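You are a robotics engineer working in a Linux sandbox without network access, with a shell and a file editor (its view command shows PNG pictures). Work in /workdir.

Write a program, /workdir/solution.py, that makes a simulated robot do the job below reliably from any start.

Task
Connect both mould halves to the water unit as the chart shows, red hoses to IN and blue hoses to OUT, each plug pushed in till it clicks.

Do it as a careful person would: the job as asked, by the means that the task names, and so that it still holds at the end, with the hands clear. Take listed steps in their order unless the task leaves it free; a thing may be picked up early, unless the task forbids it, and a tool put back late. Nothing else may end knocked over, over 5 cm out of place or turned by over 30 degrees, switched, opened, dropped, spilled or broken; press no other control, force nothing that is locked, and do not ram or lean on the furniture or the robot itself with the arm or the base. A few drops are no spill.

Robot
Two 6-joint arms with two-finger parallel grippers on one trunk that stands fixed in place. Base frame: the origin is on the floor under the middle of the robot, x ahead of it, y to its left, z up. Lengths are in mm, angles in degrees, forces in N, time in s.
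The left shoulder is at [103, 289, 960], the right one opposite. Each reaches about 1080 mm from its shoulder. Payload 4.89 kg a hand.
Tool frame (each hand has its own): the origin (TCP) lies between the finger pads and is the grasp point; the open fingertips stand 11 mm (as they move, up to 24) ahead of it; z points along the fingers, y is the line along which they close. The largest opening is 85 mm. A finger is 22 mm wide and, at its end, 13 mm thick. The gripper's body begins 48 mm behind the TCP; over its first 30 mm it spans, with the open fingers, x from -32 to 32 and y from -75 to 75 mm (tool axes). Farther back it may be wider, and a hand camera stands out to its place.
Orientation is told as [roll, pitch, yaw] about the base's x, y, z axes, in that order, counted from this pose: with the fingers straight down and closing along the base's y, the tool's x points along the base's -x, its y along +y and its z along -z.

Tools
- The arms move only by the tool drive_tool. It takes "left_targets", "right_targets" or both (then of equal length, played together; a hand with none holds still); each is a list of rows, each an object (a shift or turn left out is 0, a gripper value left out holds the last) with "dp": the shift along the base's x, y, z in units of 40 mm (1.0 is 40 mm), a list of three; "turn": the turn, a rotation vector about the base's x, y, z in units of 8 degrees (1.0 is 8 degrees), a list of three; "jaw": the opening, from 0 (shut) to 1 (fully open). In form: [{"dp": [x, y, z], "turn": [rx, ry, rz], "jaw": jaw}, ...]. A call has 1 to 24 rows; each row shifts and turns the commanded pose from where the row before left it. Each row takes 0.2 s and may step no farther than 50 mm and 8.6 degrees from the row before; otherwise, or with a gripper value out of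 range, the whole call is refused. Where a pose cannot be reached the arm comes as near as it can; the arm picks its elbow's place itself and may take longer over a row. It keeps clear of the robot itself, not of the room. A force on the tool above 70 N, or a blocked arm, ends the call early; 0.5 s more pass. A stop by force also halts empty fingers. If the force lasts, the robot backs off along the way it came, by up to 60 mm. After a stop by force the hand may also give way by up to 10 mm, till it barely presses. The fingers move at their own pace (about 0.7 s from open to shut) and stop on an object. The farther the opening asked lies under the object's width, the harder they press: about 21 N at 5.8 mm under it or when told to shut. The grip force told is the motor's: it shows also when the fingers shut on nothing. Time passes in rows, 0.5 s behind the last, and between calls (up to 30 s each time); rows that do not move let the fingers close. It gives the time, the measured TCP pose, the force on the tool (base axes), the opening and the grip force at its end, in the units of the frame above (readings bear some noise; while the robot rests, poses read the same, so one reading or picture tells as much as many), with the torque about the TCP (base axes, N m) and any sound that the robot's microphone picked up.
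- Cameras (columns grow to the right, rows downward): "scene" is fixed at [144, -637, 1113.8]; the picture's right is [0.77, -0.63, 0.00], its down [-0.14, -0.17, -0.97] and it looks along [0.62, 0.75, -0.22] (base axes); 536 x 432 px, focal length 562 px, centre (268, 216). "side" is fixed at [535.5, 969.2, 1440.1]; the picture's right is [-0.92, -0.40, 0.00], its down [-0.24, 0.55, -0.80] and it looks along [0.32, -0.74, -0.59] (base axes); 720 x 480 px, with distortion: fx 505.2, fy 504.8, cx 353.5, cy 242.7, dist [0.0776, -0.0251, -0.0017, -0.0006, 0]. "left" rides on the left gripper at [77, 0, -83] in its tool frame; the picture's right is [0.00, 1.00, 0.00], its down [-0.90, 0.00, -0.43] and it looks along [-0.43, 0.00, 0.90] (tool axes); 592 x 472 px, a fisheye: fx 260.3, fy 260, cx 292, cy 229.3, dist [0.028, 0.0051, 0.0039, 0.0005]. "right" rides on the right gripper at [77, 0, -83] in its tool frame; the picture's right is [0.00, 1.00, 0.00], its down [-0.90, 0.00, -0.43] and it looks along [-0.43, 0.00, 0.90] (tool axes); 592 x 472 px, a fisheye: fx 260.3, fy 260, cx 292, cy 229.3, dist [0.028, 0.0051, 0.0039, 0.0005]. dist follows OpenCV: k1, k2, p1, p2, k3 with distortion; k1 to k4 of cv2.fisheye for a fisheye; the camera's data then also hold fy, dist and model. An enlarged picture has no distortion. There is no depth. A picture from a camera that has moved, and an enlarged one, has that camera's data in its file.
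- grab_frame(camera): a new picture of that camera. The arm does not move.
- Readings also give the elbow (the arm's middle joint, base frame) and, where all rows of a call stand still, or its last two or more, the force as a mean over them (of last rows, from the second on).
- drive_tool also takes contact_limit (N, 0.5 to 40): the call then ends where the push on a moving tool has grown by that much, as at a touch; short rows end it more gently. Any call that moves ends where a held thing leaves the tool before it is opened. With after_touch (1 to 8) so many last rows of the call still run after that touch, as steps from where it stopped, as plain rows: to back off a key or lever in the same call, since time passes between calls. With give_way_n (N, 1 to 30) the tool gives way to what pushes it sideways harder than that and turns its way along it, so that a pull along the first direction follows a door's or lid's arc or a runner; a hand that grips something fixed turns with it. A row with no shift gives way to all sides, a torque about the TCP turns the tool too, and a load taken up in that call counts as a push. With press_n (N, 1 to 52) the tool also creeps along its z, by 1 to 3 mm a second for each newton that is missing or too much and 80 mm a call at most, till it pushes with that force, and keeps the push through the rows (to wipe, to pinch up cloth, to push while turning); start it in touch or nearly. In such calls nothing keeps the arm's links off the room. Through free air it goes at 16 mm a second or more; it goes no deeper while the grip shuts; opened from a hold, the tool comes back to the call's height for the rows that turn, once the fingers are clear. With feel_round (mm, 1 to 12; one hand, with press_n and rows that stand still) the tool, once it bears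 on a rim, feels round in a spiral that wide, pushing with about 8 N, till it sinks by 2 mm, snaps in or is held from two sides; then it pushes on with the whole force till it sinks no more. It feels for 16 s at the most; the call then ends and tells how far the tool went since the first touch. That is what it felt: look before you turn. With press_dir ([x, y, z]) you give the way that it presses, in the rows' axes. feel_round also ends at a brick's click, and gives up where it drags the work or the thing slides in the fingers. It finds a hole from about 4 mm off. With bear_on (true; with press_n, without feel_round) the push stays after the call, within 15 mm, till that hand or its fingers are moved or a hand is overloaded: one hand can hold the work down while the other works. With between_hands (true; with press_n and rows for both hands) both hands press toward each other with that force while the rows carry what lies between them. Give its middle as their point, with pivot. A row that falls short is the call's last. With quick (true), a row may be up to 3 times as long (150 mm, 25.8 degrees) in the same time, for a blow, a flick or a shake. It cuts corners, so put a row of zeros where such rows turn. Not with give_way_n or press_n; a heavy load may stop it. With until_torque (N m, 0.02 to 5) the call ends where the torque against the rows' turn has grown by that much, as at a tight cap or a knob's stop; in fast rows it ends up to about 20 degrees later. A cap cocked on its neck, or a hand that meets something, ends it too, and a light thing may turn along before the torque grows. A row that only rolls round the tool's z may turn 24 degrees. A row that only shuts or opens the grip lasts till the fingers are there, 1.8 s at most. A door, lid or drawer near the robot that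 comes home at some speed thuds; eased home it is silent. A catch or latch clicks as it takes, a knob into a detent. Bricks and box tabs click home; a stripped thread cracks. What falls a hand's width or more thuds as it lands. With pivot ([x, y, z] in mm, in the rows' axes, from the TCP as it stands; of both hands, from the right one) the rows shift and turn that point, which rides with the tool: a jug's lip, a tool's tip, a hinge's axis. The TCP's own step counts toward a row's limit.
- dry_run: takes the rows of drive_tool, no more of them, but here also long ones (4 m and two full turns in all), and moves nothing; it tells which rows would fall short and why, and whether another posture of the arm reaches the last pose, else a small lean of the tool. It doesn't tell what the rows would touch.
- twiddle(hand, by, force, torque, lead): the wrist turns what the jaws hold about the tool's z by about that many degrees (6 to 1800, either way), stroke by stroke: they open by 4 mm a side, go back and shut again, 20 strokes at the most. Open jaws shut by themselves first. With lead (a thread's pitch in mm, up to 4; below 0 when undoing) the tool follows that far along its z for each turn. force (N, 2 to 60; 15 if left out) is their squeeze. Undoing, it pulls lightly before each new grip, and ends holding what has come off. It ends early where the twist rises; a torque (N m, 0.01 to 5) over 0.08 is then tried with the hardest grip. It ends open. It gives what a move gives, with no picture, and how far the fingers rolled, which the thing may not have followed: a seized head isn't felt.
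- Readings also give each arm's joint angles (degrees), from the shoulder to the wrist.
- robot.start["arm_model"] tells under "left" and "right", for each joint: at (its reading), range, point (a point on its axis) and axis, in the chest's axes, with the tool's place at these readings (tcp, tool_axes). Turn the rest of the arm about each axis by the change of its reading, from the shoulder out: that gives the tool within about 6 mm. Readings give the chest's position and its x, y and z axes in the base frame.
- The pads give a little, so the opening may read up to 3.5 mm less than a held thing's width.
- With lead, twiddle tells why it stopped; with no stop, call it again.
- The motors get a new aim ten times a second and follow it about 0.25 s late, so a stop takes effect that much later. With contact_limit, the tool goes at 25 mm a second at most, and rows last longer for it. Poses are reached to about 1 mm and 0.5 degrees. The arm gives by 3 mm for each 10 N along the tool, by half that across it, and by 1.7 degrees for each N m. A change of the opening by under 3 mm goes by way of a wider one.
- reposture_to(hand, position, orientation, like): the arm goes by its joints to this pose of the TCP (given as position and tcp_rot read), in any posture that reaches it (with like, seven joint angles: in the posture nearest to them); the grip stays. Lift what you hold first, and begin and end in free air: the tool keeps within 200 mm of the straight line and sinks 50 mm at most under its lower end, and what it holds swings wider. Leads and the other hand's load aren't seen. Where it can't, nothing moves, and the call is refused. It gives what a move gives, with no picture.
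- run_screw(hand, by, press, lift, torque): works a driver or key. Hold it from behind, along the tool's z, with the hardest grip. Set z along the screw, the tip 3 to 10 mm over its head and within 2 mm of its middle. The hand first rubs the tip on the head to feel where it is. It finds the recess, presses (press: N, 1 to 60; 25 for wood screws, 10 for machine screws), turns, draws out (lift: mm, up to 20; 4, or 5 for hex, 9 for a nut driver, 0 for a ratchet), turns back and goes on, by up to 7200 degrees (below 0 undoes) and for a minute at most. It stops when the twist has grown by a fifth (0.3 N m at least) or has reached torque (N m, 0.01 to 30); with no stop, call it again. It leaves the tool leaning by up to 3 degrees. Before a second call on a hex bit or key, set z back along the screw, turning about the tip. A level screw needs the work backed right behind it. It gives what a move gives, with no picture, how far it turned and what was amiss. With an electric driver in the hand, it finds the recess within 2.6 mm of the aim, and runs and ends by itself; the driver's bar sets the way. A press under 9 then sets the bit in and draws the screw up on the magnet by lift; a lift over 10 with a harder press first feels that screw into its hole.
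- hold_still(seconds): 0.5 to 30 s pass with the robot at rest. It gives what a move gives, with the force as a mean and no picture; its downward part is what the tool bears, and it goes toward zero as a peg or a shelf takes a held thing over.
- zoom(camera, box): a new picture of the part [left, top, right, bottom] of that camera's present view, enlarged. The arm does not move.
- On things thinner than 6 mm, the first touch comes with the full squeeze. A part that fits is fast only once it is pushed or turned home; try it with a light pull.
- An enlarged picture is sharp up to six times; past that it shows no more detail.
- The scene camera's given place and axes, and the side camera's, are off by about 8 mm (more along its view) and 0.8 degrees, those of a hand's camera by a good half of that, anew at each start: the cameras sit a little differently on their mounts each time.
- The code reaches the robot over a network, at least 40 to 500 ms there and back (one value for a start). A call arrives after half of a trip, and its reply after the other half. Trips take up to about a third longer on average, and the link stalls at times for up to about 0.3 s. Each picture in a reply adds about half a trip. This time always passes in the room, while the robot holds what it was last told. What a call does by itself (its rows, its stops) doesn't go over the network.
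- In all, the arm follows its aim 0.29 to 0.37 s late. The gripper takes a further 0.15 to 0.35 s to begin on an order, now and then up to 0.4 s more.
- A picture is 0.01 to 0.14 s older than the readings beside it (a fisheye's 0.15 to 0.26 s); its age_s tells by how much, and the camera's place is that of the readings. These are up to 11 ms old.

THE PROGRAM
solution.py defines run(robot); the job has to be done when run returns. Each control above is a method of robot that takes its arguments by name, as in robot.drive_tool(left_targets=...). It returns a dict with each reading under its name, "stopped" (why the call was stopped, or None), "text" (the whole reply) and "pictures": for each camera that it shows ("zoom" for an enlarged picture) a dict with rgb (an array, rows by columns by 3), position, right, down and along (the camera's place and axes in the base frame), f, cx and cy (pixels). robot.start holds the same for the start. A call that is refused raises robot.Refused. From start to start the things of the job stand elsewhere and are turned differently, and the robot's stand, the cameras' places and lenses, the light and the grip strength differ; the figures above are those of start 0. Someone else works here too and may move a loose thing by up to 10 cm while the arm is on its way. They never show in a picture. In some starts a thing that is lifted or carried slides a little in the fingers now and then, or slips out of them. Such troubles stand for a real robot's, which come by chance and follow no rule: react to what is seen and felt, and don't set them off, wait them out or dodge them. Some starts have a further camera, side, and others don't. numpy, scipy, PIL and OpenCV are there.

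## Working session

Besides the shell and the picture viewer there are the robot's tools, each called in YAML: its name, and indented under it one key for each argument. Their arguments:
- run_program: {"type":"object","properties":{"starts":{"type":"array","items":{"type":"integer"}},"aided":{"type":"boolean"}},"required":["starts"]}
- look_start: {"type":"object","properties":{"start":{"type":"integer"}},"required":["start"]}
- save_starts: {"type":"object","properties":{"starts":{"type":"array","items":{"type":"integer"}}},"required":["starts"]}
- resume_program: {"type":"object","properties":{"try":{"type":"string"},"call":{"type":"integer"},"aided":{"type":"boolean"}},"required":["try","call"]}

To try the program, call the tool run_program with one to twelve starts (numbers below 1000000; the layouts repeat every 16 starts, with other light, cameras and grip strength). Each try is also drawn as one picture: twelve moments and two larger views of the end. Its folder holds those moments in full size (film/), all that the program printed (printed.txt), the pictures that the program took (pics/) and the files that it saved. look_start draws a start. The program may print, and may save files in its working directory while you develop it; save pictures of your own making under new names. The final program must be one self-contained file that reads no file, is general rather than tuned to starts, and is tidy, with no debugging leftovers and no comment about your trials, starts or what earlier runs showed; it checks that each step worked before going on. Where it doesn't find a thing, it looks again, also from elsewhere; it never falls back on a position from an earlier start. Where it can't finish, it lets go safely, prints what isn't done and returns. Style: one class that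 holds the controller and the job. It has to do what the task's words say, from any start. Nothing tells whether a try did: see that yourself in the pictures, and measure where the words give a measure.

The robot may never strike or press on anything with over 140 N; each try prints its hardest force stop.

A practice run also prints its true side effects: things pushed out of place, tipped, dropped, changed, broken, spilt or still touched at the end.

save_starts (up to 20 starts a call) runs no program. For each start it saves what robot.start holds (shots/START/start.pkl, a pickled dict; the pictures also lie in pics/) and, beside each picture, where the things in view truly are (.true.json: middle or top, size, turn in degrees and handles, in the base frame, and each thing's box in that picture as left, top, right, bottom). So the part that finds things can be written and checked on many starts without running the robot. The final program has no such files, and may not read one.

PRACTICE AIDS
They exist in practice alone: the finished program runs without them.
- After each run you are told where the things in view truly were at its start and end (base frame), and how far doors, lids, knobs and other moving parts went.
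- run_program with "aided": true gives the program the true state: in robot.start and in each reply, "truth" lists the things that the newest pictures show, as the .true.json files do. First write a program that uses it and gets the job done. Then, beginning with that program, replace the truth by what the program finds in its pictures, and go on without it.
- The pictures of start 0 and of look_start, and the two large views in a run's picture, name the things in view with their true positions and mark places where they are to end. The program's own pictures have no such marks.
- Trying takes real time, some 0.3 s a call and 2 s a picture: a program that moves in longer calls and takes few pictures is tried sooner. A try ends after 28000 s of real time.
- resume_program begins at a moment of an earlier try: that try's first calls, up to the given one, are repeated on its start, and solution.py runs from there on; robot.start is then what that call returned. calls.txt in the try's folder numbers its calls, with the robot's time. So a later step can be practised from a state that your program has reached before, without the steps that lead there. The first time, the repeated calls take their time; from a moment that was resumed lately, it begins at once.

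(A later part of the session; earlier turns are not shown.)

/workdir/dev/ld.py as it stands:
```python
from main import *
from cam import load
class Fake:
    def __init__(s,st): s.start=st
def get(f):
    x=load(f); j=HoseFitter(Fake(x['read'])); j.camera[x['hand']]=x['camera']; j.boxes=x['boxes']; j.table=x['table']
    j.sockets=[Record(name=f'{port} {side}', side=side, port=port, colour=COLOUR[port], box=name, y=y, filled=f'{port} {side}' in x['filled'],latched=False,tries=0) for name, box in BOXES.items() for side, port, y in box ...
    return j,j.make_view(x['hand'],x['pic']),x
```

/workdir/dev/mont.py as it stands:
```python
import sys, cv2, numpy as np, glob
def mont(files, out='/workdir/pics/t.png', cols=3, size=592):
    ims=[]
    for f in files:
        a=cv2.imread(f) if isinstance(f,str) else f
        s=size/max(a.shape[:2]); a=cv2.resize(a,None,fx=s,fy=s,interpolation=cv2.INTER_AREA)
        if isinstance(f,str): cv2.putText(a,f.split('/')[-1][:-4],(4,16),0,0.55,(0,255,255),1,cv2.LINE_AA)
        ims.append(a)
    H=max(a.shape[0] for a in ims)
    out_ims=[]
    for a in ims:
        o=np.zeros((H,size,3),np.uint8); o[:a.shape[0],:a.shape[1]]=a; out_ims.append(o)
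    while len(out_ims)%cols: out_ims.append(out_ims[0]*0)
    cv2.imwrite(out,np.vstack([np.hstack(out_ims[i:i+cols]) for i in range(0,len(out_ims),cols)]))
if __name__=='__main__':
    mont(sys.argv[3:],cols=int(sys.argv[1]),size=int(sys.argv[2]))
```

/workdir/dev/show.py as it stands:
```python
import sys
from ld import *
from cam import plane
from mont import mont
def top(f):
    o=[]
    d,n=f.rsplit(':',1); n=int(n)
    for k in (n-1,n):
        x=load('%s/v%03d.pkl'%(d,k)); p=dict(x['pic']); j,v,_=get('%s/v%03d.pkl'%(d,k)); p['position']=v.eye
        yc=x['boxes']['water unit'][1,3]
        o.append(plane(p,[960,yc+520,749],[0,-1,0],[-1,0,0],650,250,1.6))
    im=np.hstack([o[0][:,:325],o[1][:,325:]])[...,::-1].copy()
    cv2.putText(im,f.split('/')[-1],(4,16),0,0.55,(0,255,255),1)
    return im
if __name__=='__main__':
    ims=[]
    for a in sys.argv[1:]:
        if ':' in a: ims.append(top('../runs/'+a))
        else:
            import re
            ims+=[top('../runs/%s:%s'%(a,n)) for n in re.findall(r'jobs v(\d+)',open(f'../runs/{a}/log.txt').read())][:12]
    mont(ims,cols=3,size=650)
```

run_program:
  starts: [0,1,3,4,5,6,7,8,10,13,14,15]
  aided: true

```text
start 0: the program ran to its end; ended at 454 s after 178 calls; force stops 0; side effects: none; picture: runs/013_start0/film.png
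truly, at the start (base frame, mm): red hose middle [629.0, 321.0, 745.0]; red hose plug middle [699.0, 127.0, 749.0], turned -138.0 degrees; red hose plug middle [673.0, 522.0, 749.0], turned -34.0 degrees; blue hose middle [771.0, 367.0, 745.0]; blue hose plug middle [811.0, 194.0, 749.0], turned -145.0 degrees; blue hose plug middle [831.0, 535.0, 749.0], turned -41.0 degrees; red hose middle [724.0, -90.0, 745.0]; red hose plug middle [781.0, 108.0, 749.0], turned -38.0 degrees; red hose plug middle [780.0, -288.0, 749.0], turned -142.0 degrees; blue hose middle [781.0, -81.0, 745.0]; blue hose plug middle [818.0, 94.0, 749.0], turned -34.0 degrees; blue hose plug middle [844.0, -247.0, 749.0], turned -138.0 degrees
truly, at the end (base frame, mm): red hose middle [736.0, 275.0, 760.0]; red hose plug middle [851.0, 167.0, 772.0], turned -90.0 degrees; red hose plug middle [833.0, 386.0, 772.0], turned -93.0 degrees; blue hose middle [740.0, 269.0, 765.0]; blue hose plug middle [851.0, 220.0, 772.0], turned -88.0 degrees; blue hose plug middle [831.0, 326.0, 772.0], turned -94.0 degrees; red hose middle [753.0, 9.0, 756.0]; red hose plug middle [851.0, 113.0, 771.0], turned -89.0 degrees; red hose plug middle [871.0, -92.0, 772.0], turned -92.0 degrees; blue hose middle [760.0, 10.0, 768.0]; blue hose plug middle [851.0, 59.0, 772.0], turned -92.0 degrees; blue hose plug middle [873.0, -32.0, 772.0], turned -91.0 degrees; mould half middle [930.0, 377.0, 780.0], turned -92.0 degrees; mould half middle [968.0, -90.0, 780.0], turned -92.0 degrees; water unit middle [948.0, 140.0, 805.0], turned -90.0 degrees; hose chart middle [1157.0, 423.0, 873.0], turned -90.0 degrees
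RETURN A: the hand met something or lost the plug
miss; miss; miss; All eight plugs are clicked in.
t=453 pics=48 tries=9

start 1: the program ran to its end; ended at 504 s after 207 calls; force stops 0; side effects: none; picture: runs/013_start1/film.png
truly, at the start (base frame, mm): red hose middle [622.0, 305.0, 745.0]; red hose plug middle [682.0, 108.0, 749.0], turned -141.0 degrees; red hose plug middle [675.0, 504.0, 749.0], turned -37.0 degrees; blue hose middle [759.0, 380.0, 745.0]; blue hose plug middle [808.0, 208.0, 749.0], turned -143.0 degrees; blue hose plug middle [811.0, 550.0, 749.0], turned -39.0 degrees; red hose middle [719.0, -155.0, 745.0]; red hose plug middle [744.0, 49.0, 749.0], turned -29.0 degrees; red hose plug middle [806.0, -342.0, 749.0], turned -133.0 degrees; blue hose middle [750.0, -51.0, 748.0]; blue hose plug middle [798.0, 122.0, 749.0], turned -37.0 degrees; blue hose plug middle [800.0, -220.0, 749.0], turned -142.0 degrees
truly, at the end (base frame, mm): red hose middle [726.0, 273.0, 764.0]; red hose plug middle [851.0, 167.0, 772.0], turned -91.0 degrees; red hose plug middle [815.0, 387.0, 772.0], turned -93.0 degrees; blue hose middle [733.0, 273.0, 764.0]; blue hose plug middle [851.0, 220.0, 772.0], turned -88.0 degrees; blue hose plug middle [812.0, 329.0, 772.0], turned -97.0 degrees; red hose middle [679.0, -13.0, 752.0]; red hose plug middle [557.0, 94.0, 648.0], turned 15.0 degrees; red hose plug middle [872.0, -92.0, 772.0], turned -97.0 degrees; blue hose middle [764.0, 5.0, 768.0]; blue hose plug middle [851.0, 59.0, 772.0], turned -92.0 degrees; blue hose plug middle [879.0, -33.0, 772.0], turned -95.0 degrees; mould half middle [913.0, 375.0, 780.0], turned -95.0 degrees; water unit middle [948.0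, 140.0, 805.0], turned -90.0 degrees; mould half middle [969.0, -99.0, 780.0], turned -97.0 degrees
miss; miss; miss; SUPPLY B: there is no room for the fingers
SUPPLY B: there is no room for the fingers
miss; shift; SUPPLY B: the plug is no longer there
SUPPLY B: the plug is no longer there
Not connected: SUPPLY B
t=503 pics=64 tries=12

start 3: the program ran to its end; ended at 669 s after 267 calls; force stops 1, the hardest at 70 N; side effects: none; picture: runs/013_start3/film.png
truly, at the start (base frame, mm): red hose middle [702.0, 408.0, 745.0]; red hose plug middle [745.0, 206.0, 749.0], turned -146.0 degrees; red hose plug middle [773.0, 601.0, 749.0], turned -42.0 degrees; blue hose middle [791.0, 429.0, 745.0]; blue hose plug middle [820.0, 253.0, 749.0], turned -149.0 degrees; blue hose plug middle [861.0, 592.0, 749.0], turned -45.0 degrees; red hose middle [658.0, -111.0, 745.0]; red hose plug middle [683.0, 94.0, 749.0], turned -29.0 degrees; red hose plug middle [745.0, -297.0, 749.0], turned -133.0 degrees; blue hose middle [762.0, -131.0, 745.0]; blue hose plug middle [801.0, 43.0, 749.0], turned -34.0 degrees; blue hose plug middle [824.0, -298.0, 749.0], turned -138.0 degrees
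truly, at the end (base frame, mm): red hose middle [751.0, 283.0, 761.0]; red hose plug middle [851.0, 167.0, 772.0], turned -91.0 degrees; red hose plug middle [860.0, 393.0, 771.0], turned -89.0 degrees; blue hose middle [756.0, 271.0, 763.0]; blue hose plug middle [851.0, 219.0, 772.0], turned -87.0 degrees; blue hose plug middle [861.0, 333.0, 772.0], turned -90.0 degrees; red hose middle [763.0, 27.0, 758.0]; red hose plug middle [851.0, 113.0, 772.0], turned -91.0 degrees; red hose plug middle [892.0, -75.0, 772.0], turned -116.0 degrees; blue hose middle [789.0, 16.0, 760.0]; blue hose plug middle [851.0, 59.0, 772.0], turned -91.0 degrees; blue hose plug middle [917.0, -22.0, 771.0], turned -113.0 degrees; mould half middle [957.0, 390.0, 780.0], turned -89.0 degrees; mould half middle [980.0, -116.0, 780.0], turned -118.0 degrees; water unit middle [948.0, 140.0, 805.0], turned -90.0 degrees; hose chart middle [1175.0, 430.0, 873.0], turned -92.0 degrees
miss; miss; miss; miss; miss; IN B: there is no room for the fingers
IN B: there is no room for the fingers
shift; shift; OUT A: a finger came down on something
shift; IN A: there is no room for the fingers
shift; OUT A: the hand met something or lost the plug
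miss; shift; IN B: the hand met something or lost the plug
miss; All eight plugs are clicked in.
t=668 pics=72 tries=16

start 4: the program ran to its end; ended at 311 s after 119 calls; force stops 0; side effects: none; picture: runs/013_start4/film.png
truly, at the start (base frame, mm): red hose middle [642.0, 356.0, 745.0]; red hose plug middle [653.0, 150.0, 749.0], turned -155.0 degrees; red hose plug middle [743.0, 536.0, 749.0], turned -51.0 degrees; blue hose middle [805.0, 387.0, 745.0]; blue hose plug middle [829.0, 209.0, 749.0], turned -150.0 degrees; blue hose plug middle [875.0, 547.0, 749.0], turned -46.0 degrees; red hose middle [667.0, -93.0, 745.0]; red hose plug middle [737.0, 100.0, 749.0], turned -42.0 degrees; red hose plug middle [709.0, -295.0, 749.0], turned -146.0 degrees; blue hose middle [795.0, -100.0, 745.0]; blue hose plug middle [825.0, 75.0, 749.0], turned -31.0 degrees; blue hose plug middle [865.0, -264.0, 749.0], turned -135.0 degrees
truly, at the end (base frame, mm): red hose middle [731.0, 251.0, 759.0]; red hose plug middle [872.0, 165.0, 772.0], turned -90.0 degrees; red hose plug middle [800.0, 370.0, 771.0], turned -85.0 degrees; blue hose middle [805.0, 387.0, 745.0]; blue hose plug middle [829.0, 209.0, 749.0], turned -150.0 degrees; blue hose plug middle [875.0, 547.0, 749.0], turned -46.0 degrees; red hose middle [762.0, 7.0, 757.0]; red hose plug middle [872.0, 111.0, 771.0], turned -89.0 degrees; red hose plug middle [866.0, -100.0, 772.0], turned -91.0 degrees; blue hose middle [767.0, 11.0, 764.0]; blue hose plug middle [872.0, 58.0, 772.0], turned -92.0 degrees; blue hose plug middle [867.0, -41.0, 772.0], turned -89.0 degrees; mould half middle [897.0, 375.0, 780.0], turned -84.0 degrees; mould half middle [963.0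, -97.0, 780.0], turned -91.0 degrees; water unit middle [969.0, 138.0, 805.0], turned -90.0 degrees; hose chart middle [1136.0, 509.0, 873.0], turned -90.0 degrees
miss; RETURN A: there is no room to shift the hose
Stopped: 1.0729411764705883 is not a number from 0 to 1
Not connected: OUT A, RETURN A
t=308 pics=32 tries=7

start 5: the program ran to its end; ended at 599 s after 255 calls; force stops 0; side effects: none; picture: runs/013_start5/film.png
truly, at the start (base frame, mm): red hose middle [651.0, 293.0, 745.0]; red hose plug middle [693.0, 92.0, 749.0], turned -146.0 degrees; red hose plug middle [721.0, 487.0, 749.0], turned -42.0 degrees; blue hose middle [767.0, 342.0, 745.0]; blue hose plug middle [814.0, 170.0, 749.0], turned -143.0 degrees; blue hose plug middle [820.0, 511.0, 749.0], turned -39.0 degrees; red hose middle [727.0, -145.0, 745.0]; red hose plug middle [783.0, 53.0, 749.0], turned -38.0 degrees; red hose plug middle [783.0, -343.0, 749.0], turned -142.0 degrees; blue hose middle [768.0, -145.0, 745.0]; blue hose plug middle [818.0, 26.0, 749.0], turned -38.0 degrees; blue hose plug middle [818.0, -316.0, 749.0], turned -142.0 degrees; mould half middle [927.0, 323.0, 780.0], turned -88.0 degrees
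truly, at the end (base frame, mm): red hose middle [733.0, 216.0, 760.0]; red hose plug middle [851.0, 117.0, 772.0], turned -90.0 degrees; red hose plug middle [830.0, 325.0, 772.0], turned -89.0 degrees; blue hose middle [740.0, 212.0, 767.0]; blue hose plug middle [851.0, 170.0, 772.0], turned -88.0 degrees; blue hose plug middle [832.0, 266.0, 772.0], turned -90.0 degrees; red hose middle [717.0, -28.0, 758.0]; red hose plug middle [851.0, 63.0, 772.0], turned -90.0 degrees; red hose plug middle [795.0, -141.0, 772.0], turned -91.0 degrees; blue hose middle [724.0, -23.0, 763.0]; blue hose plug middle [851.0, 9.0, 772.0], turned -91.0 degrees; blue hose plug middle [796.0, -81.0, 772.0], turned -90.0 degrees; mould half middle [892.0, -138.0, 780.0], turned -91.0 degrees; mould half middle [927.0, 323.0, 780.0], turned -88.0 degrees; water unit middle [948.0, 90.0, 805.0], turned -90.0 degrees; hose chart middle [1175.0, 344.0, 873.0], turned -89.0 degrees
miss; miss; miss; shift; RETURN B: the hand met something or lost the plug
RETURN B: there is no room for the fingers
RETURN B: there is no room for the fingers
shift; RETURN B: the hand met something or lost the plug
RETURN B: there is no room for the fingers
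RETURN B: there is no room for the fingers
shift; RETURN B: the hand met something or lost the plug
shift; All eight plugs are clicked in.
t=599 pics=69 tries=16

start 6: the program ran to its end; ended at 477 s after 189 calls; force stops 0; side effects: none; picture: runs/013_start6/film.png
truly, at the start (base frame, mm): red hose middle [661.0, 362.0, 745.0]; red hose plug middle [708.0, 162.0, 749.0], turned -145.0 degrees; red hose plug middle [728.0, 557.0, 749.0], turned -41.0 degrees; blue hose middle [765.0, 407.0, 745.0]; blue hose plug middle [827.0, 240.0, 749.0], turned -138.0 degrees; blue hose plug middle [802.0, 581.0, 749.0], turned -34.0 degrees; red hose middle [714.0, -57.0, 745.0]; red hose plug middle [777.0, 139.0, 749.0], turned -40.0 degrees; red hose plug middle [765.0, -256.0, 749.0], turned -144.0 degrees; blue hose middle [779.0, -96.0, 745.0]; blue hose plug middle [815.0, 78.0, 749.0], turned -33.0 degrees; blue hose plug middle [844.0, -262.0, 749.0], turned -137.0 degrees
truly, at the end (base frame, mm): red hose middle [747.0, 320.0, 758.0]; red hose plug middle [860.0, 218.0, 772.0], turned -89.0 degrees; red hose plug middle [847.0, 436.0, 771.0], turned -84.0 degrees; blue hose middle [755.0, 318.0, 764.0]; blue hose plug middle [860.0, 272.0, 772.0], turned -87.0 degrees; blue hose plug middle [852.0, 377.0, 772.0], turned -86.0 degrees; red hose middle [750.0, 56.0, 761.0]; red hose plug middle [861.0, 164.0, 772.0], turned -89.0 degrees; red hose plug middle [851.0, -49.0, 771.0], turned -95.0 degrees; blue hose middle [758.0, 70.0, 763.0]; blue hose plug middle [861.0, 111.0, 771.0], turned -91.0 degrees; blue hose plug middle [858.0, 11.0, 772.0], turned -95.0 degrees; mould half middle [944.0, 440.0, 780.0], turned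 -85.0 degrees; mould half middle [949.0, -53.0, 780.0], turned -96.0 degrees; water unit middle [958.0, 192.0, 805.0], turned -89.0 degrees; hose chart middle [1162.0, 511.0, 873.0], turned -91.0 degrees
shift; OUT B: a finger came down on something
shift; OUT B: a finger came down on something
shift; IN B: a finger came down on something
miss; miss; All eight plugs are clicked in.
t=476 pics=50 tries=11

start 7: the program ran to its end; ended at 452 s after 168 calls; force stops 0; side effects: none; picture: runs/013_start7/film.png
truly, at the start (base frame, mm): red hose middle [653.0, 304.0, 745.0]; red hose plug middle [712.0, 107.0, 749.0], turned -141.0 degrees; red hose plug middle [708.0, 502.0, 749.0], turned -37.0 degrees; blue hose middle [804.0, 392.0, 745.0]; blue hose plug middle [815.0, 214.0, 749.0], turned -155.0 degrees; blue hose plug middle [890.0, 548.0, 749.0], turned -51.0 degrees; red hose middle [643.0, -7.0, 747.0]; red hose plug middle [692.0, 192.0, 750.0], turned -37.0 degrees; red hose plug middle [710.0, -203.0, 749.0], turned -140.0 degrees; blue hose middle [767.0, -114.0, 745.0]; blue hose plug middle [817.0, 57.0, 749.0], turned -38.0 degrees; blue hose plug middle [818.0, -285.0, 749.0], turned -142.0 degrees; mould half middle [927.0, 377.0, 780.0], turned -83.0 degrees
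truly, at the end (base frame, mm): red hose middle [732.0, 260.0, 757.0]; red hose plug middle [851.0, 167.0, 771.0], turned -90.0 degrees; red hose plug middle [829.0, 371.0, 771.0], turned -84.0 degrees; blue hose middle [742.0, 257.0, 767.0]; blue hose plug middle [851.0, 220.0, 772.0], turned -88.0 degrees; blue hose plug middle [836.0, 312.0, 772.0], turned -85.0 degrees; red hose middle [757.0, 0.0, 764.0]; red hose plug middle [851.0, 113.0, 772.0], turned -90.0 degrees; red hose plug middle [878.0, -105.0, 772.0], turned -91.0 degrees; blue hose middle [765.0, 6.0, 765.0]; blue hose plug middle [851.0, 60.0, 772.0], turned -92.0 degrees; blue hose plug middle [879.0, -46.0, 772.0], turned -90.0 degrees; mould half middle [927.0, 377.0, 780.0], turned -83.0 degrees; mould half middle [975.0, -102.0, 780.0], turned -91.0 degrees; water unit middle [948.0, 140.0, 805.0], turned -90.0 degrees; hose chart middle [1170.0, 398.0, 873.0], turned -88.0 degrees
miss; miss; shift; All eight plugs are clicked in.
t=452 pics=45 tries=9

start 8: the program ran to its end; ended at 489 s after 204 calls; force stops 0; side effects: none; picture: runs/013_start8/film.png
truly, at the start (base frame, mm): red hose middle [727.0, 375.0, 745.0]; red hose plug middle [783.0, 177.0, 749.0], turned -142.0 degrees; red hose plug middle [783.0, 573.0, 749.0], turned -38.0 degrees; blue hose middle [768.0, 375.0, 745.0]; blue hose plug middle [818.0, 204.0, 749.0], turned -142.0 degrees; blue hose plug middle [818.0, 546.0, 749.0], turned -38.0 degrees; red hose middle [644.0, 19.0, 745.0]; red hose plug middle [691.0, 219.0, 749.0], turned -35.0 degrees; red hose plug middle [711.0, -176.0, 749.0], turned -139.0 degrees; blue hose middle [754.0, -130.0, 745.0]; blue hose plug middle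 [816.0, 36.0, 749.0], turned -42.0 degrees; blue hose plug middle [791.0, -304.0, 749.0], turned -146.0 degrees
truly, at the end (base frame, mm): red hose middle [733.0, 265.0, 760.0]; red hose plug middle [851.0, 167.0, 772.0], turned -89.0 degrees; red hose plug middle [830.0, 373.0, 771.0], turned -82.0 degrees; blue hose middle [744.0, 254.0, 763.0]; blue hose plug middle [851.0, 220.0, 772.0], turned -88.0 degrees; blue hose plug middle [840.0, 313.0, 772.0], turned -82.0 degrees; red hose middle [757.0, 9.0, 759.0]; red hose plug middle [851.0, 113.0, 772.0], turned -91.0 degrees; red hose plug middle [878.0, -96.0, 772.0], turned -98.0 degrees; blue hose middle [768.0, 8.0, 765.0]; blue hose plug middle [851.0, 60.0, 772.0], turned -92.0 degrees; blue hose plug middle [887.0, -37.0, 772.0], turned -96.0 degrees; mould half middle [927.0, 383.0, 780.0], turned -81.0 degrees; mould half middle [975.0, -106.0, 780.0], turned -99.0 degrees; water unit middle [948.0, 140.0, 805.0], turned -90.0 degrees; hose chart middle [1159.0, 426.0, 873.0], turned -90.0 degrees
miss; SUPPLY B: the hand met something or lost the plug
SUPPLY B: the hand met something or lost the plug
miss; miss; shift; SUPPLY B: the hand met something or lost the plug
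All eight plugs are clicked in.
t=488 pics=55 tries=11

start 10: the program ran to its end; ended at 442 s after 159 calls; force stops 0; side effects: none; picture: runs/013_start10/film.png
truly, at the start (base frame, mm): red hose middle [639.0, 442.0, 745.0]; red hose plug middle [652.0, 237.0, 749.0], turned -154.0 degrees; red hose plug middle [736.0, 624.0, 749.0], turned -50.0 degrees; blue hose middle [831.0, 506.0, 745.0]; blue hose plug middle [826.0, 328.0, 749.0], turned -160.0 degrees; blue hose plug middle [932.0, 653.0, 749.0], turned -56.0 degrees; red hose middle [690.0, 59.0, 745.0]; red hose plug middle [766.0, 251.0, 749.0], turned -43.0 degrees; red hose plug middle [728.0, -144.0, 749.0], turned -147.0 degrees; blue hose middle [782.0, -9.0, 745.0]; blue hose plug middle [817.0, 165.0, 749.0], turned -33.0 degrees; blue hose plug middle [847.0, -175.0, 749.0], turned -137.0 degrees
truly, at the end (base frame, mm): red hose middle [745.0, 373.0, 760.0]; red hose plug middle [851.0, 267.0, 772.0], turned -90.0 degrees; red hose plug middle [853.0, 485.0, 772.0], turned -86.0 degrees; blue hose middle [753.0, 371.0, 766.0]; blue hose plug middle [851.0, 320.0, 772.0], turned -88.0 degrees; blue hose plug middle [858.0, 426.0, 772.0], turned -87.0 degrees; red hose middle [740.0, 115.0, 760.0]; red hose plug middle [851.0, 213.0, 772.0], turned -90.0 degrees; red hose plug middle [848.0, 10.0, 772.0], turned -94.0 degrees; blue hose middle [748.0, 117.0, 767.0]; blue hose plug middle [851.0, 159.0, 772.0], turned -92.0 degrees; blue hose plug middle [851.0, 70.0, 772.0], turned -92.0 degrees; mould half middle [945.0, 8.0, 780.0], turned -94.0 degrees; mould half middle [950.0, 489.0, 780.0], turned -85.0 degrees; water unit middle [948.0,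 240.0, 805.0], turned -90.0 degrees
miss; All eight plugs are clicked in.
t=441 pics=44 tries=8

start 13: the program ran to its end; ended at 796 s after 329 calls; force stops 0; side effects: none; picture: runs/013_start13/film.png
truly, at the start (base frame, mm): red hose middle [616.0, 337.0, 745.0]; red hose plug middle [647.0, 134.0, 749.0], turned -149.0 degrees; red hose plug middle [698.0, 526.0, 749.0], turned -46.0 degrees; blue hose middle [760.0, 388.0, 745.0]; blue hose plug middle [801.0, 214.0, 749.0], turned -145.0 degrees; blue hose plug middle [819.0, 556.0, 749.0], turned -41.0 degrees; red hose middle [845.0, -207.0, 745.0]; red hose plug middle [839.0, -2.0, 749.0], turned -21.0 degrees; red hose plug middle [957.0, -381.0, 749.0], turned -125.0 degrees; blue hose middle [717.0, -62.0, 745.0]; blue hose plug middle [714.0, 116.0, 749.0], turned -21.0 degrees; blue hose plug middle [816.0, -210.0, 749.0], turned -125.0 degrees
truly, at the end (base frame, mm): red hose middle [741.0, 259.0, 759.0]; red hose plug middle [864.0, 167.0, 771.0], turned -90.0 degrees; red hose plug middle [835.0, 373.0, 771.0], turned -82.0 degrees; blue hose middle [753.0, 255.0, 764.0]; blue hose plug middle [865.0, 220.0, 772.0], turned -88.0 degrees; blue hose plug middle [844.0, 314.0, 772.0], turned -83.0 degrees; red hose middle [757.0, -17.0, 755.0]; red hose plug middle [864.0, 113.0, 772.0], turned -91.0 degrees; red hose plug middle [809.0, -203.0, 749.0], turned -135.0 degrees; blue hose middle [784.0, 11.0, 762.0]; blue hose plug middle [863.0, 60.0, 772.0], turned -92.0 degrees; blue hose plug middle [907.0, -33.0, 772.0], turned -96.0 degrees; mould half middle [995.0, -100.0, 780.0], turned -98.0 degrees; water unit middle [961.0, 139.0, 805.0],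 turned -91.0 degrees
miss; miss; miss; shift; OUT B: a finger came down on something
shift; OUT B: a finger came down on something
shift; shift; OUT B: the hand met something or lost the plug
shift; IN B: a finger came down on something
shift; OUT B: the hand met something or lost the plug
shift; IN B: a finger came down on something
shift; OUT B: the hand met something or lost the plug
shift; IN B: a finger came down on something
shift; OUT B: the hand met something or lost the plug
shift; IN B: a finger came down on something
shift; OUT B: the hand met something or lost the plug
shift; IN B: a finger came down on something
shift; OUT B: a finger came down on something
shift; IN B: a finger came down on something
shift; OUT B: the hand met something or lost the plug
IN B: the hand met something or lost the plug
Not connected: IN B
t=796 pics=89 tries=24

start 14: the program ran to its end; ended at 523 s after 197 calls; force stops 0; side effects: none; picture: runs/013_start14/film.png
truly, at the start (base frame, mm): red hose middle [695.0, 390.0, 745.0]; red hose plug middle [738.0, 188.0, 749.0], turned -146.0 degrees; red hose plug middle [765.0, 583.0, 749.0], turned -42.0 degrees; blue hose middle [768.0, 375.0, 745.0]; blue hose plug middle [818.0, 204.0, 749.0], turned -142.0 degrees; blue hose plug middle [818.0, 546.0, 749.0], turned -38.0 degrees; red hose middle [705.0, -123.0, 745.0]; red hose plug middle [747.0, 79.0, 749.0], turned -34.0 degrees; red hose plug middle [777.0, -316.0, 749.0], turned -138.0 degrees; blue hose middle [774.0, -128.0, 745.0]; blue hose plug middle [810.0, 46.0, 749.0], turned -33.0 degrees; blue hose plug middle [838.0, -294.0, 749.0], turned -137.0 degrees
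truly, at the end (base frame, mm): red hose middle [745.0, 261.0, 758.0]; red hose plug middle [848.0, 150.0, 772.0], turned -90.0 degrees; red hose plug middle [855.0, 368.0, 771.0], turned -83.0 degrees; blue hose middle [756.0, 244.0, 762.0]; blue hose plug middle [847.0, 203.0, 772.0], turned -88.0 degrees; blue hose plug middle [863.0, 308.0, 772.0], turned -83.0 degrees; red hose middle [756.0, -12.0, 759.0]; red hose plug middle [848.0, 95.0, 772.0], turned -90.0 degrees; red hose plug middle [879.0, -109.0, 772.0], turned -89.0 degrees; blue hose middle [762.0, -10.0, 765.0]; blue hose plug middle [848.0, 42.0, 772.0], turned -92.0 degrees; blue hose plug middle [879.0, -49.0, 772.0], turned -89.0 degrees; mould half middle [952.0, 375.0, 780.0], turned -82.0 degrees; mould half middle [976.0, -104.0, 780.0], turned -90.0 degrees; water unit middle [945.0, 123.0, 805.0], turned -90.0 degrees
shift; shift; shift; All eight plugs are clicked in.
t=522 pics=52 tries=11

start 15: the program ran to its end; ended at 483 s after 183 calls; force stops 0; side effects: none; picture: runs/013_start15/film.png
truly, at the start (base frame, mm): red hose middle [621.0, 201.0, 746.0]; red hose plug middle [643.0, -5.0, 750.0], turned -153.0 degrees; red hose plug middle [708.0, 389.0, 749.0], turned -47.0 degrees; blue hose middle [763.0, 327.0, 745.0]; blue hose plug middle [806.0, 154.0, 749.0], turned -144.0 degrees; blue hose plug middle [820.0, 495.0, 749.0], turned -40.0 degrees; red hose middle [635.0, -41.0, 745.0]; red hose plug middle [711.0, 151.0, 749.0], turned -44.0 degrees; red hose plug middle [671.0, -243.0, 749.0], turned -148.0 degrees; blue hose middle [765.0, -96.0, 745.0]; blue hose plug middle [817.0, 75.0, 749.0], turned -38.0 degrees; blue hose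 plug middle [814.0, -267.0, 749.0], turned -142.0 degrees
truly, at the end (base frame, mm): red hose middle [731.0, 219.0, 759.0]; red hose plug middle [853.0, 121.0, 772.0], turned -88.0 degrees; red hose plug middle [822.0, 333.0, 772.0], turned -86.0 degrees; blue hose middle [737.0, 214.0, 767.0]; blue hose plug middle [851.0, 175.0, 772.0], turned -86.0 degrees; blue hose plug middle [826.0, 274.0, 772.0], turned -88.0 degrees; red hose middle [750.0, -46.0, 760.0]; red hose plug middle [855.0, 67.0, 772.0], turned -88.0 degrees; red hose plug middle [857.0, -154.0, 772.0], turned -88.0 degrees; blue hose middle [754.0, -42.0, 765.0]; blue hose plug middle [857.0, 14.0, 772.0], turned -90.0 degrees; blue hose plug middle [855.0, -94.0, 772.0], turned -86.0 degrees; mould half middle [919.0, 335.0, 780.0], turned -86.0 degrees; mould half middle [954.0, -145.0, 780.0], turned -88.0 degrees; water unit middle [951.0, 98.0, 805.0], turned -88.0 degrees; hose chart middle [1169.0, 440.0, 873.0], turned -87.0 degrees
miss; miss; miss; miss; miss; shift; All eight plugs are clicked in.
t=482 pics=50 tries=9
```

```bash
cd /workdir; cp dev/main.py dev/main_013.py; for s in 0 1; do echo "== $s"; grep -E "CHOSE|SETBACK|SHIFT|roll|jobs" runs/013_start$s/log.txt | cut -c1-260 | grep -v "roll" ; done; grep -B8 -A3 SETBACK runs/013_start0/log.txt | cut -c1-260
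```

```text
== 0
   7.2 jobs v006 IN A [672, 522, 54] | SUPPLY A [697, 131, -52] | SUPPLY B [783, 105, 54] | IN B [781, -287, -52] | OUT A [828, 534, 50] | RETURN A [808, 196, -56] | RETURN B [820, 91, 54] | OUT B [845, -248, -50]
   7.2 CHOSE RETURN A room 9.5 free 24.1 open 33 yaw -38 True
  33.1  SETBACK the hand met something or lost the plug
  42.1 jobs v009 IN A [674, 522, 56] | SUPPLY A [698, 130, -50] | SUPPLY B [782, 105, 52] | IN B [779, -288, -52] | OUT A [814, 496, 38] | RETURN A [778, 166, -58] | RETURN B [818, 91, 54] | OUT B [843, -249, -48]
  42.1 CHOSE RETURN B room 5.7 free 4.0 open 26 yaw 45 True
  98.0 jobs v015 IN A [673, 521, 56] | SUPPLY A [699, 127, -48] | SUPPLY B [781, 106, 54] | IN B [779, -288, -52] | OUT B [779, -194, -40] | OUT A [814, 495, 40] | RETURN A [779, 163, -56]
  98.0 CHOSE OUT B room 64.0 free 16.4 open 28 yaw -40 True
 149.1 jobs v019 IN A [672, 524, 56] | SUPPLY A [698, 131, -50] | SUPPLY B [781, 106, 50] | IN B [780, -287, -52] | OUT A [813, 497, 38] | RETURN A [777, 167, -54]
 149.1 CHOSE RETURN A room 36.8 free 26.2 open 28 yaw -54 True
 204.5 jobs v025 IN A [673, 522, 56] | SUPPLY A [697, 130, -50] | SUPPLY B [782, 105, 52] | IN B [780, -288, -52] | OUT A [774, 475, 42]
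 204.5 CHOSE OUT A room 34.1 free 27.5 open 28 yaw 42 True
 254.8 jobs v029 IN A [673, 522, 58] | SUPPLY A [698, 130, -48] | SUPPLY B [781, 104, 52] | IN B [780, -288, -54]
 254.8 CHOSE SUPPLY A room 121.6 free 28.1 open 28 yaw -48 True
 303.4 jobs v033 IN A [660, 482, 78] | SUPPLY B [781, 106, 52] | IN B [781, -288, -54]
 303.4 CHOSE IN A room 119.1 free 29.1 open 28 yaw 78 True
 357.6 jobs v038 SUPPLY B [783, 107, 54] | IN B [782, -287, -54]
 357.6 CHOSE SUPPLY B room 17.0 free 6.9 open 33 yaw 72 True
 406.6 jobs v043 IN B [755, -199, -52]
 406.6 CHOSE IN B room 74.4 free 29.2 open 28 yaw -52 True
== 1
   7.9 jobs v006 IN A [676, 506, 52] | SUPPLY A [682, 105, -54] | SUPPLY B [745, 47, 62] | IN B [804, -343, -44] | OUT A [811, 551, 50] | RETURN A [805, 213, -50] | RETURN B [796, 119, 52] | OUT B [799, -222, -52]
   7.9 CHOSE RETURN A room 7.0 free 15.1 open 38 yaw -15 True
  56.2 jobs v011 IN A [676, 506, 50] | SUPPLY A [682, 106, -54] | SUPPLY B [745, 47, 62] | IN B [805, -343, -42] | OUT A [764, 487, 48] | RETURN B [797, 120, 50] | OUT B [800, -221, -52]
  56.2 CHOSE OUT A room 21.1 free 27.1 open 28 yaw 48 True
 107.0 jobs v015 IN A [674, 506, 52] | SUPPLY A [680, 105, -54] | SUPPLY B [743, 46, 62] | IN B [802, -343, -44] | RETURN B [795, 118, 54] | OUT B [798, -221, -48]
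 107.0 CHOSE SUPPLY A room 132.4 free 31.2 open 28 yaw -54 True
 164.0 jobs v021 IN A [661, 483, 76] | SUPPLY B [745, 47, 62] | IN B [804, -343, -46] | RETURN B [796, 120, 50] | OUT B [798, -221, -50]
 164.0 CHOSE IN A room 101.7 free 28.6 open 28 yaw 76 True
 213.7 jobs v025 SUPPLY B [744, 45, 62] | IN B [804, -344, -44] | RETURN B [796, 117, 52] | OUT B [799, -222, -50]
 213.7 CHOSE RETURN B room 16.9 free 26.8 open 28 yaw 52 True
 265.4 jobs v030 SUPPLY B [743, 46, 60] | IN B [805, -345, -44] | OUT B [770, -201, -44]
 265.4 CHOSE OUT B room 65.7 free 28.1 open 28 yaw -44 True
 321.5 jobs v036 SUPPLY B [740, 57, 62] | IN B [803, -342, -42]
 321.5 CHOSE SUPPLY B room 52.9 free 3.8 open 33 yaw 80 True
 331.9  SETBACK there is no room for the fingers
 341.4 jobs v039 SUPPLY B [741, 56, 60] | IN B [804, -342, -44]
 341.4 CHOSE SUPPLY B room 53.7 free 4.1 open 28 yaw 78 True
 351.7  SETBACK there is no room for the fingers
 361.1 jobs v042 SUPPLY B [741, 57, 64] | IN B [804, -343, -46]
 361.1 CHOSE IN B room 81.2 free 28.3 open 28 yaw -46 True
 417.7 jobs v047 SUPPLY B [693, 210, 60]
 417.7 CHOSE SUPPLY B room 113.9 free 9.2 open 28 yaw 60 False
 417.7  SHIFT [668.1, 165.8, 745.4, 73.5] [668.1, 75.8, 745.4, 73.5]
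 456.2 jobs v052 SUPPLY B [592, 182, 84]
 456.2 CHOSE SUPPLY B room 201.7 free 32.8 open 31 yaw 75 True
 466.3  SETBACK the plug is no longer there
 478.2 jobs v057 SUPPLY B [592, 182, 86]
 478.2 CHOSE SUPPLY B room 201.1 free 33.2 open 31 yaw 77 True
 488.4  SETBACK the plug is no longer there
   7.2 CHOSE RETURN A room 9.5 free 24.1 open 33 yaw -38 True
  20.8    drv l 4 15 [799.0, 207.0, 810.6] [0.0, -25.2, -37.9] F [-0.3, 0.4, -0.6] w 33.0 0.0 
  20.8  hover v007 q 0.97 d [3.5, 2.0, 0.1, 1.0, 0.5] at [811.8, 194.7, 749.7, -55.0, 0.5] err [-0.1, 1.1, 0.7, -0.0, 0.5] tilt 90
  22.5    drv l 2  [799.6, 206.7, 810.7] [0.1, -25.1, -38.3] F [0.0, 0.2, 0.7] w 36.0 0.0 
  25.1    drv l 4 8 [800.1, 204.8, 771.7] [0.0, -25.0, -28.6] F [0.4, 0.1, 0.1] w 36.0 0.0 
  27.5    drv l 8 4 [799.1, 204.1, 765.8] [0.0, -25.0, -28.6] F [-2.1, -0.2, 4.1] w 36.0 0.1 
  29.5    drv l 2  [800.3, 203.7, 766.9] [0.2, -24.9, -28.7] F [1.2, -1.1, 5.4] w 18.0 20.8 
  33.1    drv l 8 15 [799.5, 212.1, 817.4] [-0.1, -24.8, -15.4] F [-0.1, -0.7, -0.6] w 0.1 17.4 stopped in row 6 (left hand): the held thing left the tool; the commanded pose is now the 
  33.1  SETBACK the hand met something or lost the plug
  34.9    drv l 2  [799.6, 212.3, 817.3] [-0.2, -24.9, -15.7] F [-0.3, -0.3, 0.2] w 28.2 0.0 
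  37.0    drv l 1 25 [782.2, 217.9, 840.5] [-0.2, -24.9, -15.7] F [0.2, 0.0, -0.1] w 28.2 0.0 
  38.7    drv l 4  [779.6, 217.5, 925.8] [-0.2, -24.9, -15.7] F [-0.8, 0.4, 0.2] w 28.2 0.2 
```

```bash
cd /workdir/dev; python3 show.py 013_start1; ls ../pics
```

```text
m_left.png
m_right.png
m_scene.png
m_side.png
t.png
```

View /workdir/pics/t.png

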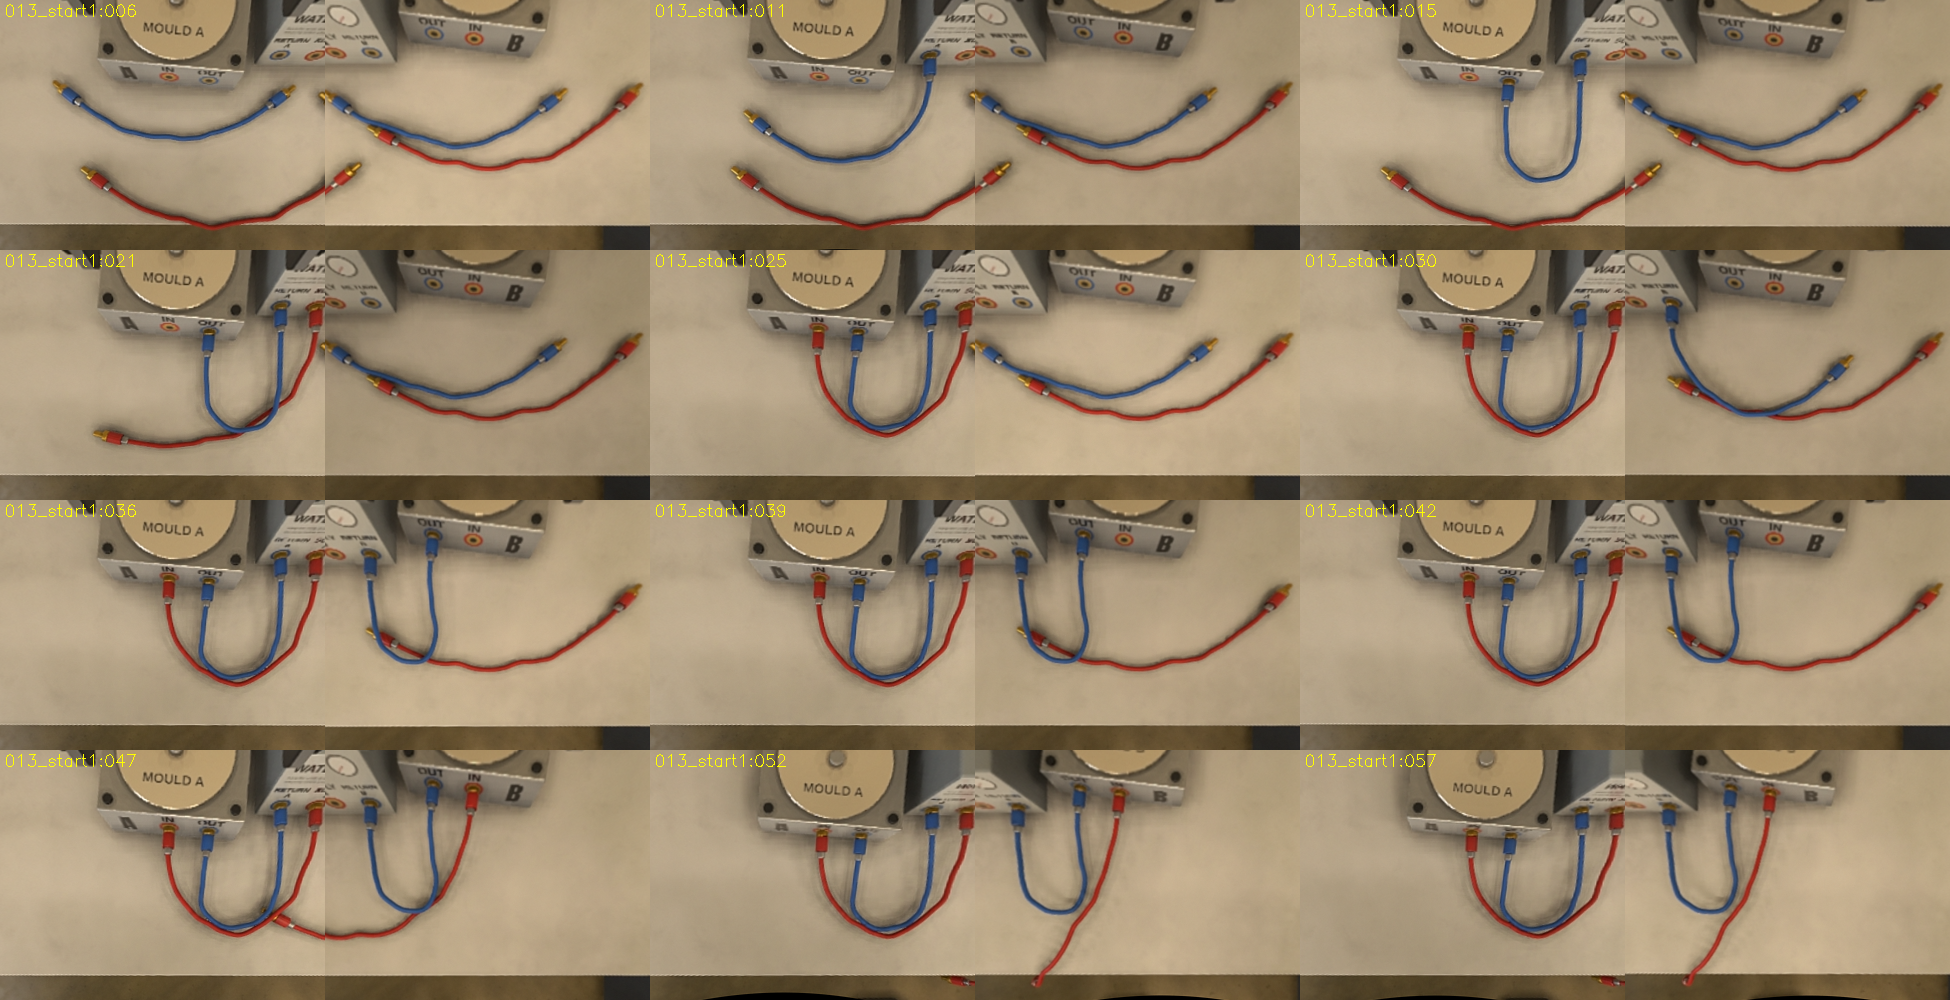

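```bash
cd /workdir; for s in 3 5 6 8 13; do echo "== $s"; grep -B3 SETBACK runs/013_start$s/log.txt | grep -E "SETBACK|drv" | grep -B1 SETBACK | grep -v '^--' | cut -c1-200 | head -24; done; tail -12 runs/013_start0/calls.txt | cut -c1-200
```

```text
== 3
 242.8    drv r 4 15 [692.1, -193.9, 812.5] [-0.2, -25.1, -56.9] F [-0.2, -0.7, 0.0] w 25.9 0.1 
 242.8  SETBACK there is no room for the fingers
 262.4    drv r 4 15 [693.7, -193.6, 810.0] [-0.1, -25.2, -58.6] F [0.2, -0.1, 0.3] w 25.5 0.1 
 262.4  SETBACK there is no room for the fingers
 375.7    drv l 8 4 [716.7, 441.5, 774.4] [0.2, -0.3, 66.4] F [0.2, -0.1, 2.1] w 16.7 0.1 
 375.7  SETBACK a finger came down on something
 431.3    drv l 4 15 [704.2, 468.5, 813.1] [-0.2, -25.0, 64.1] F [0.2, 0.0, -0.2] w 23.6 0.1 
 431.3  SETBACK there is no room for the fingers
 462.8    drv l 4 15 [736.4, 392.4, 788.0] [0.4, -0.1, 80.2] F [-5.0, -5.0, -12.5] w 7.1 46.4 stopped in row 4 (left hand): the force on the tool changed by as much as was asked; the c
 462.8  SETBACK the hand met something or lost the plug
 599.9    drv r 3 15 [689.1, -157.0, 786.4] [-0.1, -0.1, -71.8] F [0.1, 0.4, -0.8] w 0.0 32.8 stopped in row 2 (right hand): the force on the tool changed by as much as was asked; the 
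 599.9  SETBACK the hand met something or lost the plug
== 5
 373.5    drv l 4 15 [713.7, 102.7, 774.7] [0.1, 0.3, 32.7] F [0.0, 0.0, 0.5] w 5.9 31.8 stopped in row 1 (left hand): the force on the tool changed by as much as was asked; the c
 373.5  SETBACK the hand met something or lost the plug
 391.4    drv l 4 15 [764.5, 148.6, 810.4] [-0.2, -24.8, 21.3] F [0.0, 0.0, -0.6] w 30.9 0.1 
 391.4  SETBACK there is no room for the fingers
 409.3    drv l 4 15 [764.1, 145.0, 811.8] [-0.2, -25.2, 19.5] F [-0.2, 0.3, 0.4] w 30.9 0.1 
 409.3  SETBACK there is no room for the fingers
 435.0    drv l 5 15 [703.1, 107.0, 768.2] [0.3, 0.3, 43.7] F [-5.2, 7.8, 1.8] w 6.4 29.5 stopped in row 1 (left hand): the force on the tool changed by as much as was asked; the c
 435.0  SETBACK the hand met something or lost the plug
 452.9    drv l 4 15 [760.0, 154.9, 809.4] [0.1, -24.8, 10.6] F [0.3, -0.2, 0.6] w 37.2 0.0 
 452.9  SETBACK there is no room for the fingers
 471.4    drv l 4 15 [757.5, 159.8, 809.0] [0.4, -25.0, 18.2] F [0.4, 0.3, 0.2] w 33.5 0.1 
 471.4  SETBACK there is no room for the fingers
 498.3    drv l 8 15 [706.4, 113.1, 780.3] [0.1, -0.1, 45.0] F [-0.3, 0.1, 1.5] w 6.2 32.2 stopped in row 1 (left hand): the force on the tool changed by as much as was asked; the c
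 498.3  SETBACK the hand met something or lost the plug
== 6
 310.9    drv r 8 4 [723.4, -113.5, 772.8] [0.0, -0.1, -68.6] F [0.2, -0.1, 1.9] w 16.8 0.1 
 310.9  SETBACK a finger came down on something
 334.7    drv r 8 4 [724.8, -111.8, 769.9] [0.2, -0.3, -68.5] F [-0.3, 0.0, 1.6] w 16.5 0.0 
 334.7  SETBACK a finger came down on something
 358.4    drv r 8 4 [696.5, -110.5, 770.3] [-0.1, -0.2, -79.5] F [-0.1, 0.6, 0.2] w 17.2 0.0 
 358.4  SETBACK a finger came down on something
== 8
 224.0    drv l 9 8 [682.5, 207.3, 783.9] [-0.3, -25.2, 37.5] F [-0.6, -0.9, 2.6] w 33.6 0.1 stopped in row 9 (left hand): the force on the tool changed by as much as was asked; the c
 224.0  SETBACK the hand met something or lost the plug
 249.0    drv l 8 8 [681.4, 206.2, 781.1] [0.0, -25.3, 37.6] F [-0.1, -1.0, 3.6] w 33.3 0.6 stopped in row 8 (left hand): the force on the tool changed by as much as was asked; the c
 249.0  SETBACK the hand met something or lost the plug
 425.1    drv l 8 15 [656.8, 160.3, 787.2] [0.2, 0.0, 82.4] F [-0.3, -0.3, 0.2] w 5.3 39.0 stopped in row 2 (left hand): the force on the tool changed by as much as was asked; the c
 425.1  SETBACK the hand met something or lost the plug
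== 13
 348.9    drv r 8 4 [743.7, -158.4, 771.3] [0.1, -0.2, -52.3] F [0.3, 1.4, 1.0] w 16.6 0.4 
 348.9  SETBACK a finger came down on something
 373.3    drv r 8 4 [741.3, -149.6, 771.3] [0.3, 0.0, -57.1] F [-0.1, -0.1, 0.2] w 17.0 0.0 
 373.3  SETBACK a finger came down on something
 430.8    drv r 3 8 [742.4, -157.7, 779.0] [0.1, -0.4, -58.3] F [-0.1, -0.5, 2.4] w 16.5 0.0 stopped in row 3 (right hand): the force on the tool changed by as much as was asked; the 
 430.8  SETBACK the hand met something or lost the plug
 455.4    drv r 8 4 [729.6, -134.4, 770.5] [0.1, -0.1, -48.5] F [-0.3, -0.2, 1.1] w 16.8 0.0 
 455.4  SETBACK a finger came down on something
 477.4    drv r 3 8 [743.9, -157.5, 780.0] [0.3, -0.1, -60.9] F [-0.7, 0.4, 2.4] w 16.4 0.1 stopped in row 3 (right hand): the force on the tool changed by as much as was asked; the 
 477.4  SETBACK the hand met something or lost the plug
 501.5    drv r 8 4 [729.6, -122.5, 769.9] [-0.2, 0.2, -51.0] F [0.1, -0.7, 0.4] w 16.7 0.0 
 501.5  SETBACK a finger came down on something
 523.0    drv r 3 8 [741.4, -157.1, 778.3] [0.6, -0.4, -58.3] F [0.4, 0.6, 1.9] w 16.4 0.0 stopped in row 3 (right hand): the force on the tool changed by as much as was asked; the 
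 523.0  SETBACK the hand met something or lost the plug
 547.0    drv r 8 4 [734.3, -132.1, 769.4] [0.0, -0.1, -47.7] F [-0.6, -0.2, 1.0] w 17.1 0.0 
 547.0  SETBACK a finger came down on something
 569.0    drv r 3 8 [747.0, -159.2, 779.2] [0.2, 0.1, -58.7] F [-0.2, 0.8, 2.3] w 17.3 0.0 stopped in row 3 (right hand): the force on the tool changed by as much as was asked; the 
 569.0  SETBACK the hand met something or lost the plug
 592.8    drv r 8 4 [739.8, -134.4, 772.1] [0.1, 0.1, -46.9] F [-0.7, 1.1, 0.8] w 16.7 0.4 
 592.8  SETBACK a finger came down on something
 614.2    drv r 3 8 [744.8, -158.2, 778.7] [0.5, 0.0, -60.7] F [-1.0, -0.1, 1.9] w 17.1 0.1 stopped in row 3 (right hand): the force on the tool changed by as much as was asked; the 
 614.2  SETBACK the hand met something or lost the plug
 638.3    drv r 8 4 [731.0, -129.0, 771.5] [-0.5, 0.3, -48.3] F [-0.1, 0.2, 0.9] w 16.8 1.1 
 638.3  SETBACK a finger came down on something
167 432.3 s zoom
168 433.8 s drive_tool
169 434.0 s zoom
170 438.1 s drive_tool
171 441.8 s drive_tool
172 444.0 s drive_tool
173 446.5 s drive_tool
174 448.6 s drive_tool
175 450.4 s drive_tool
176 453.0 s drive_tool
177 453.2 s grab_frame
178 453.5 s grab_frame
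```

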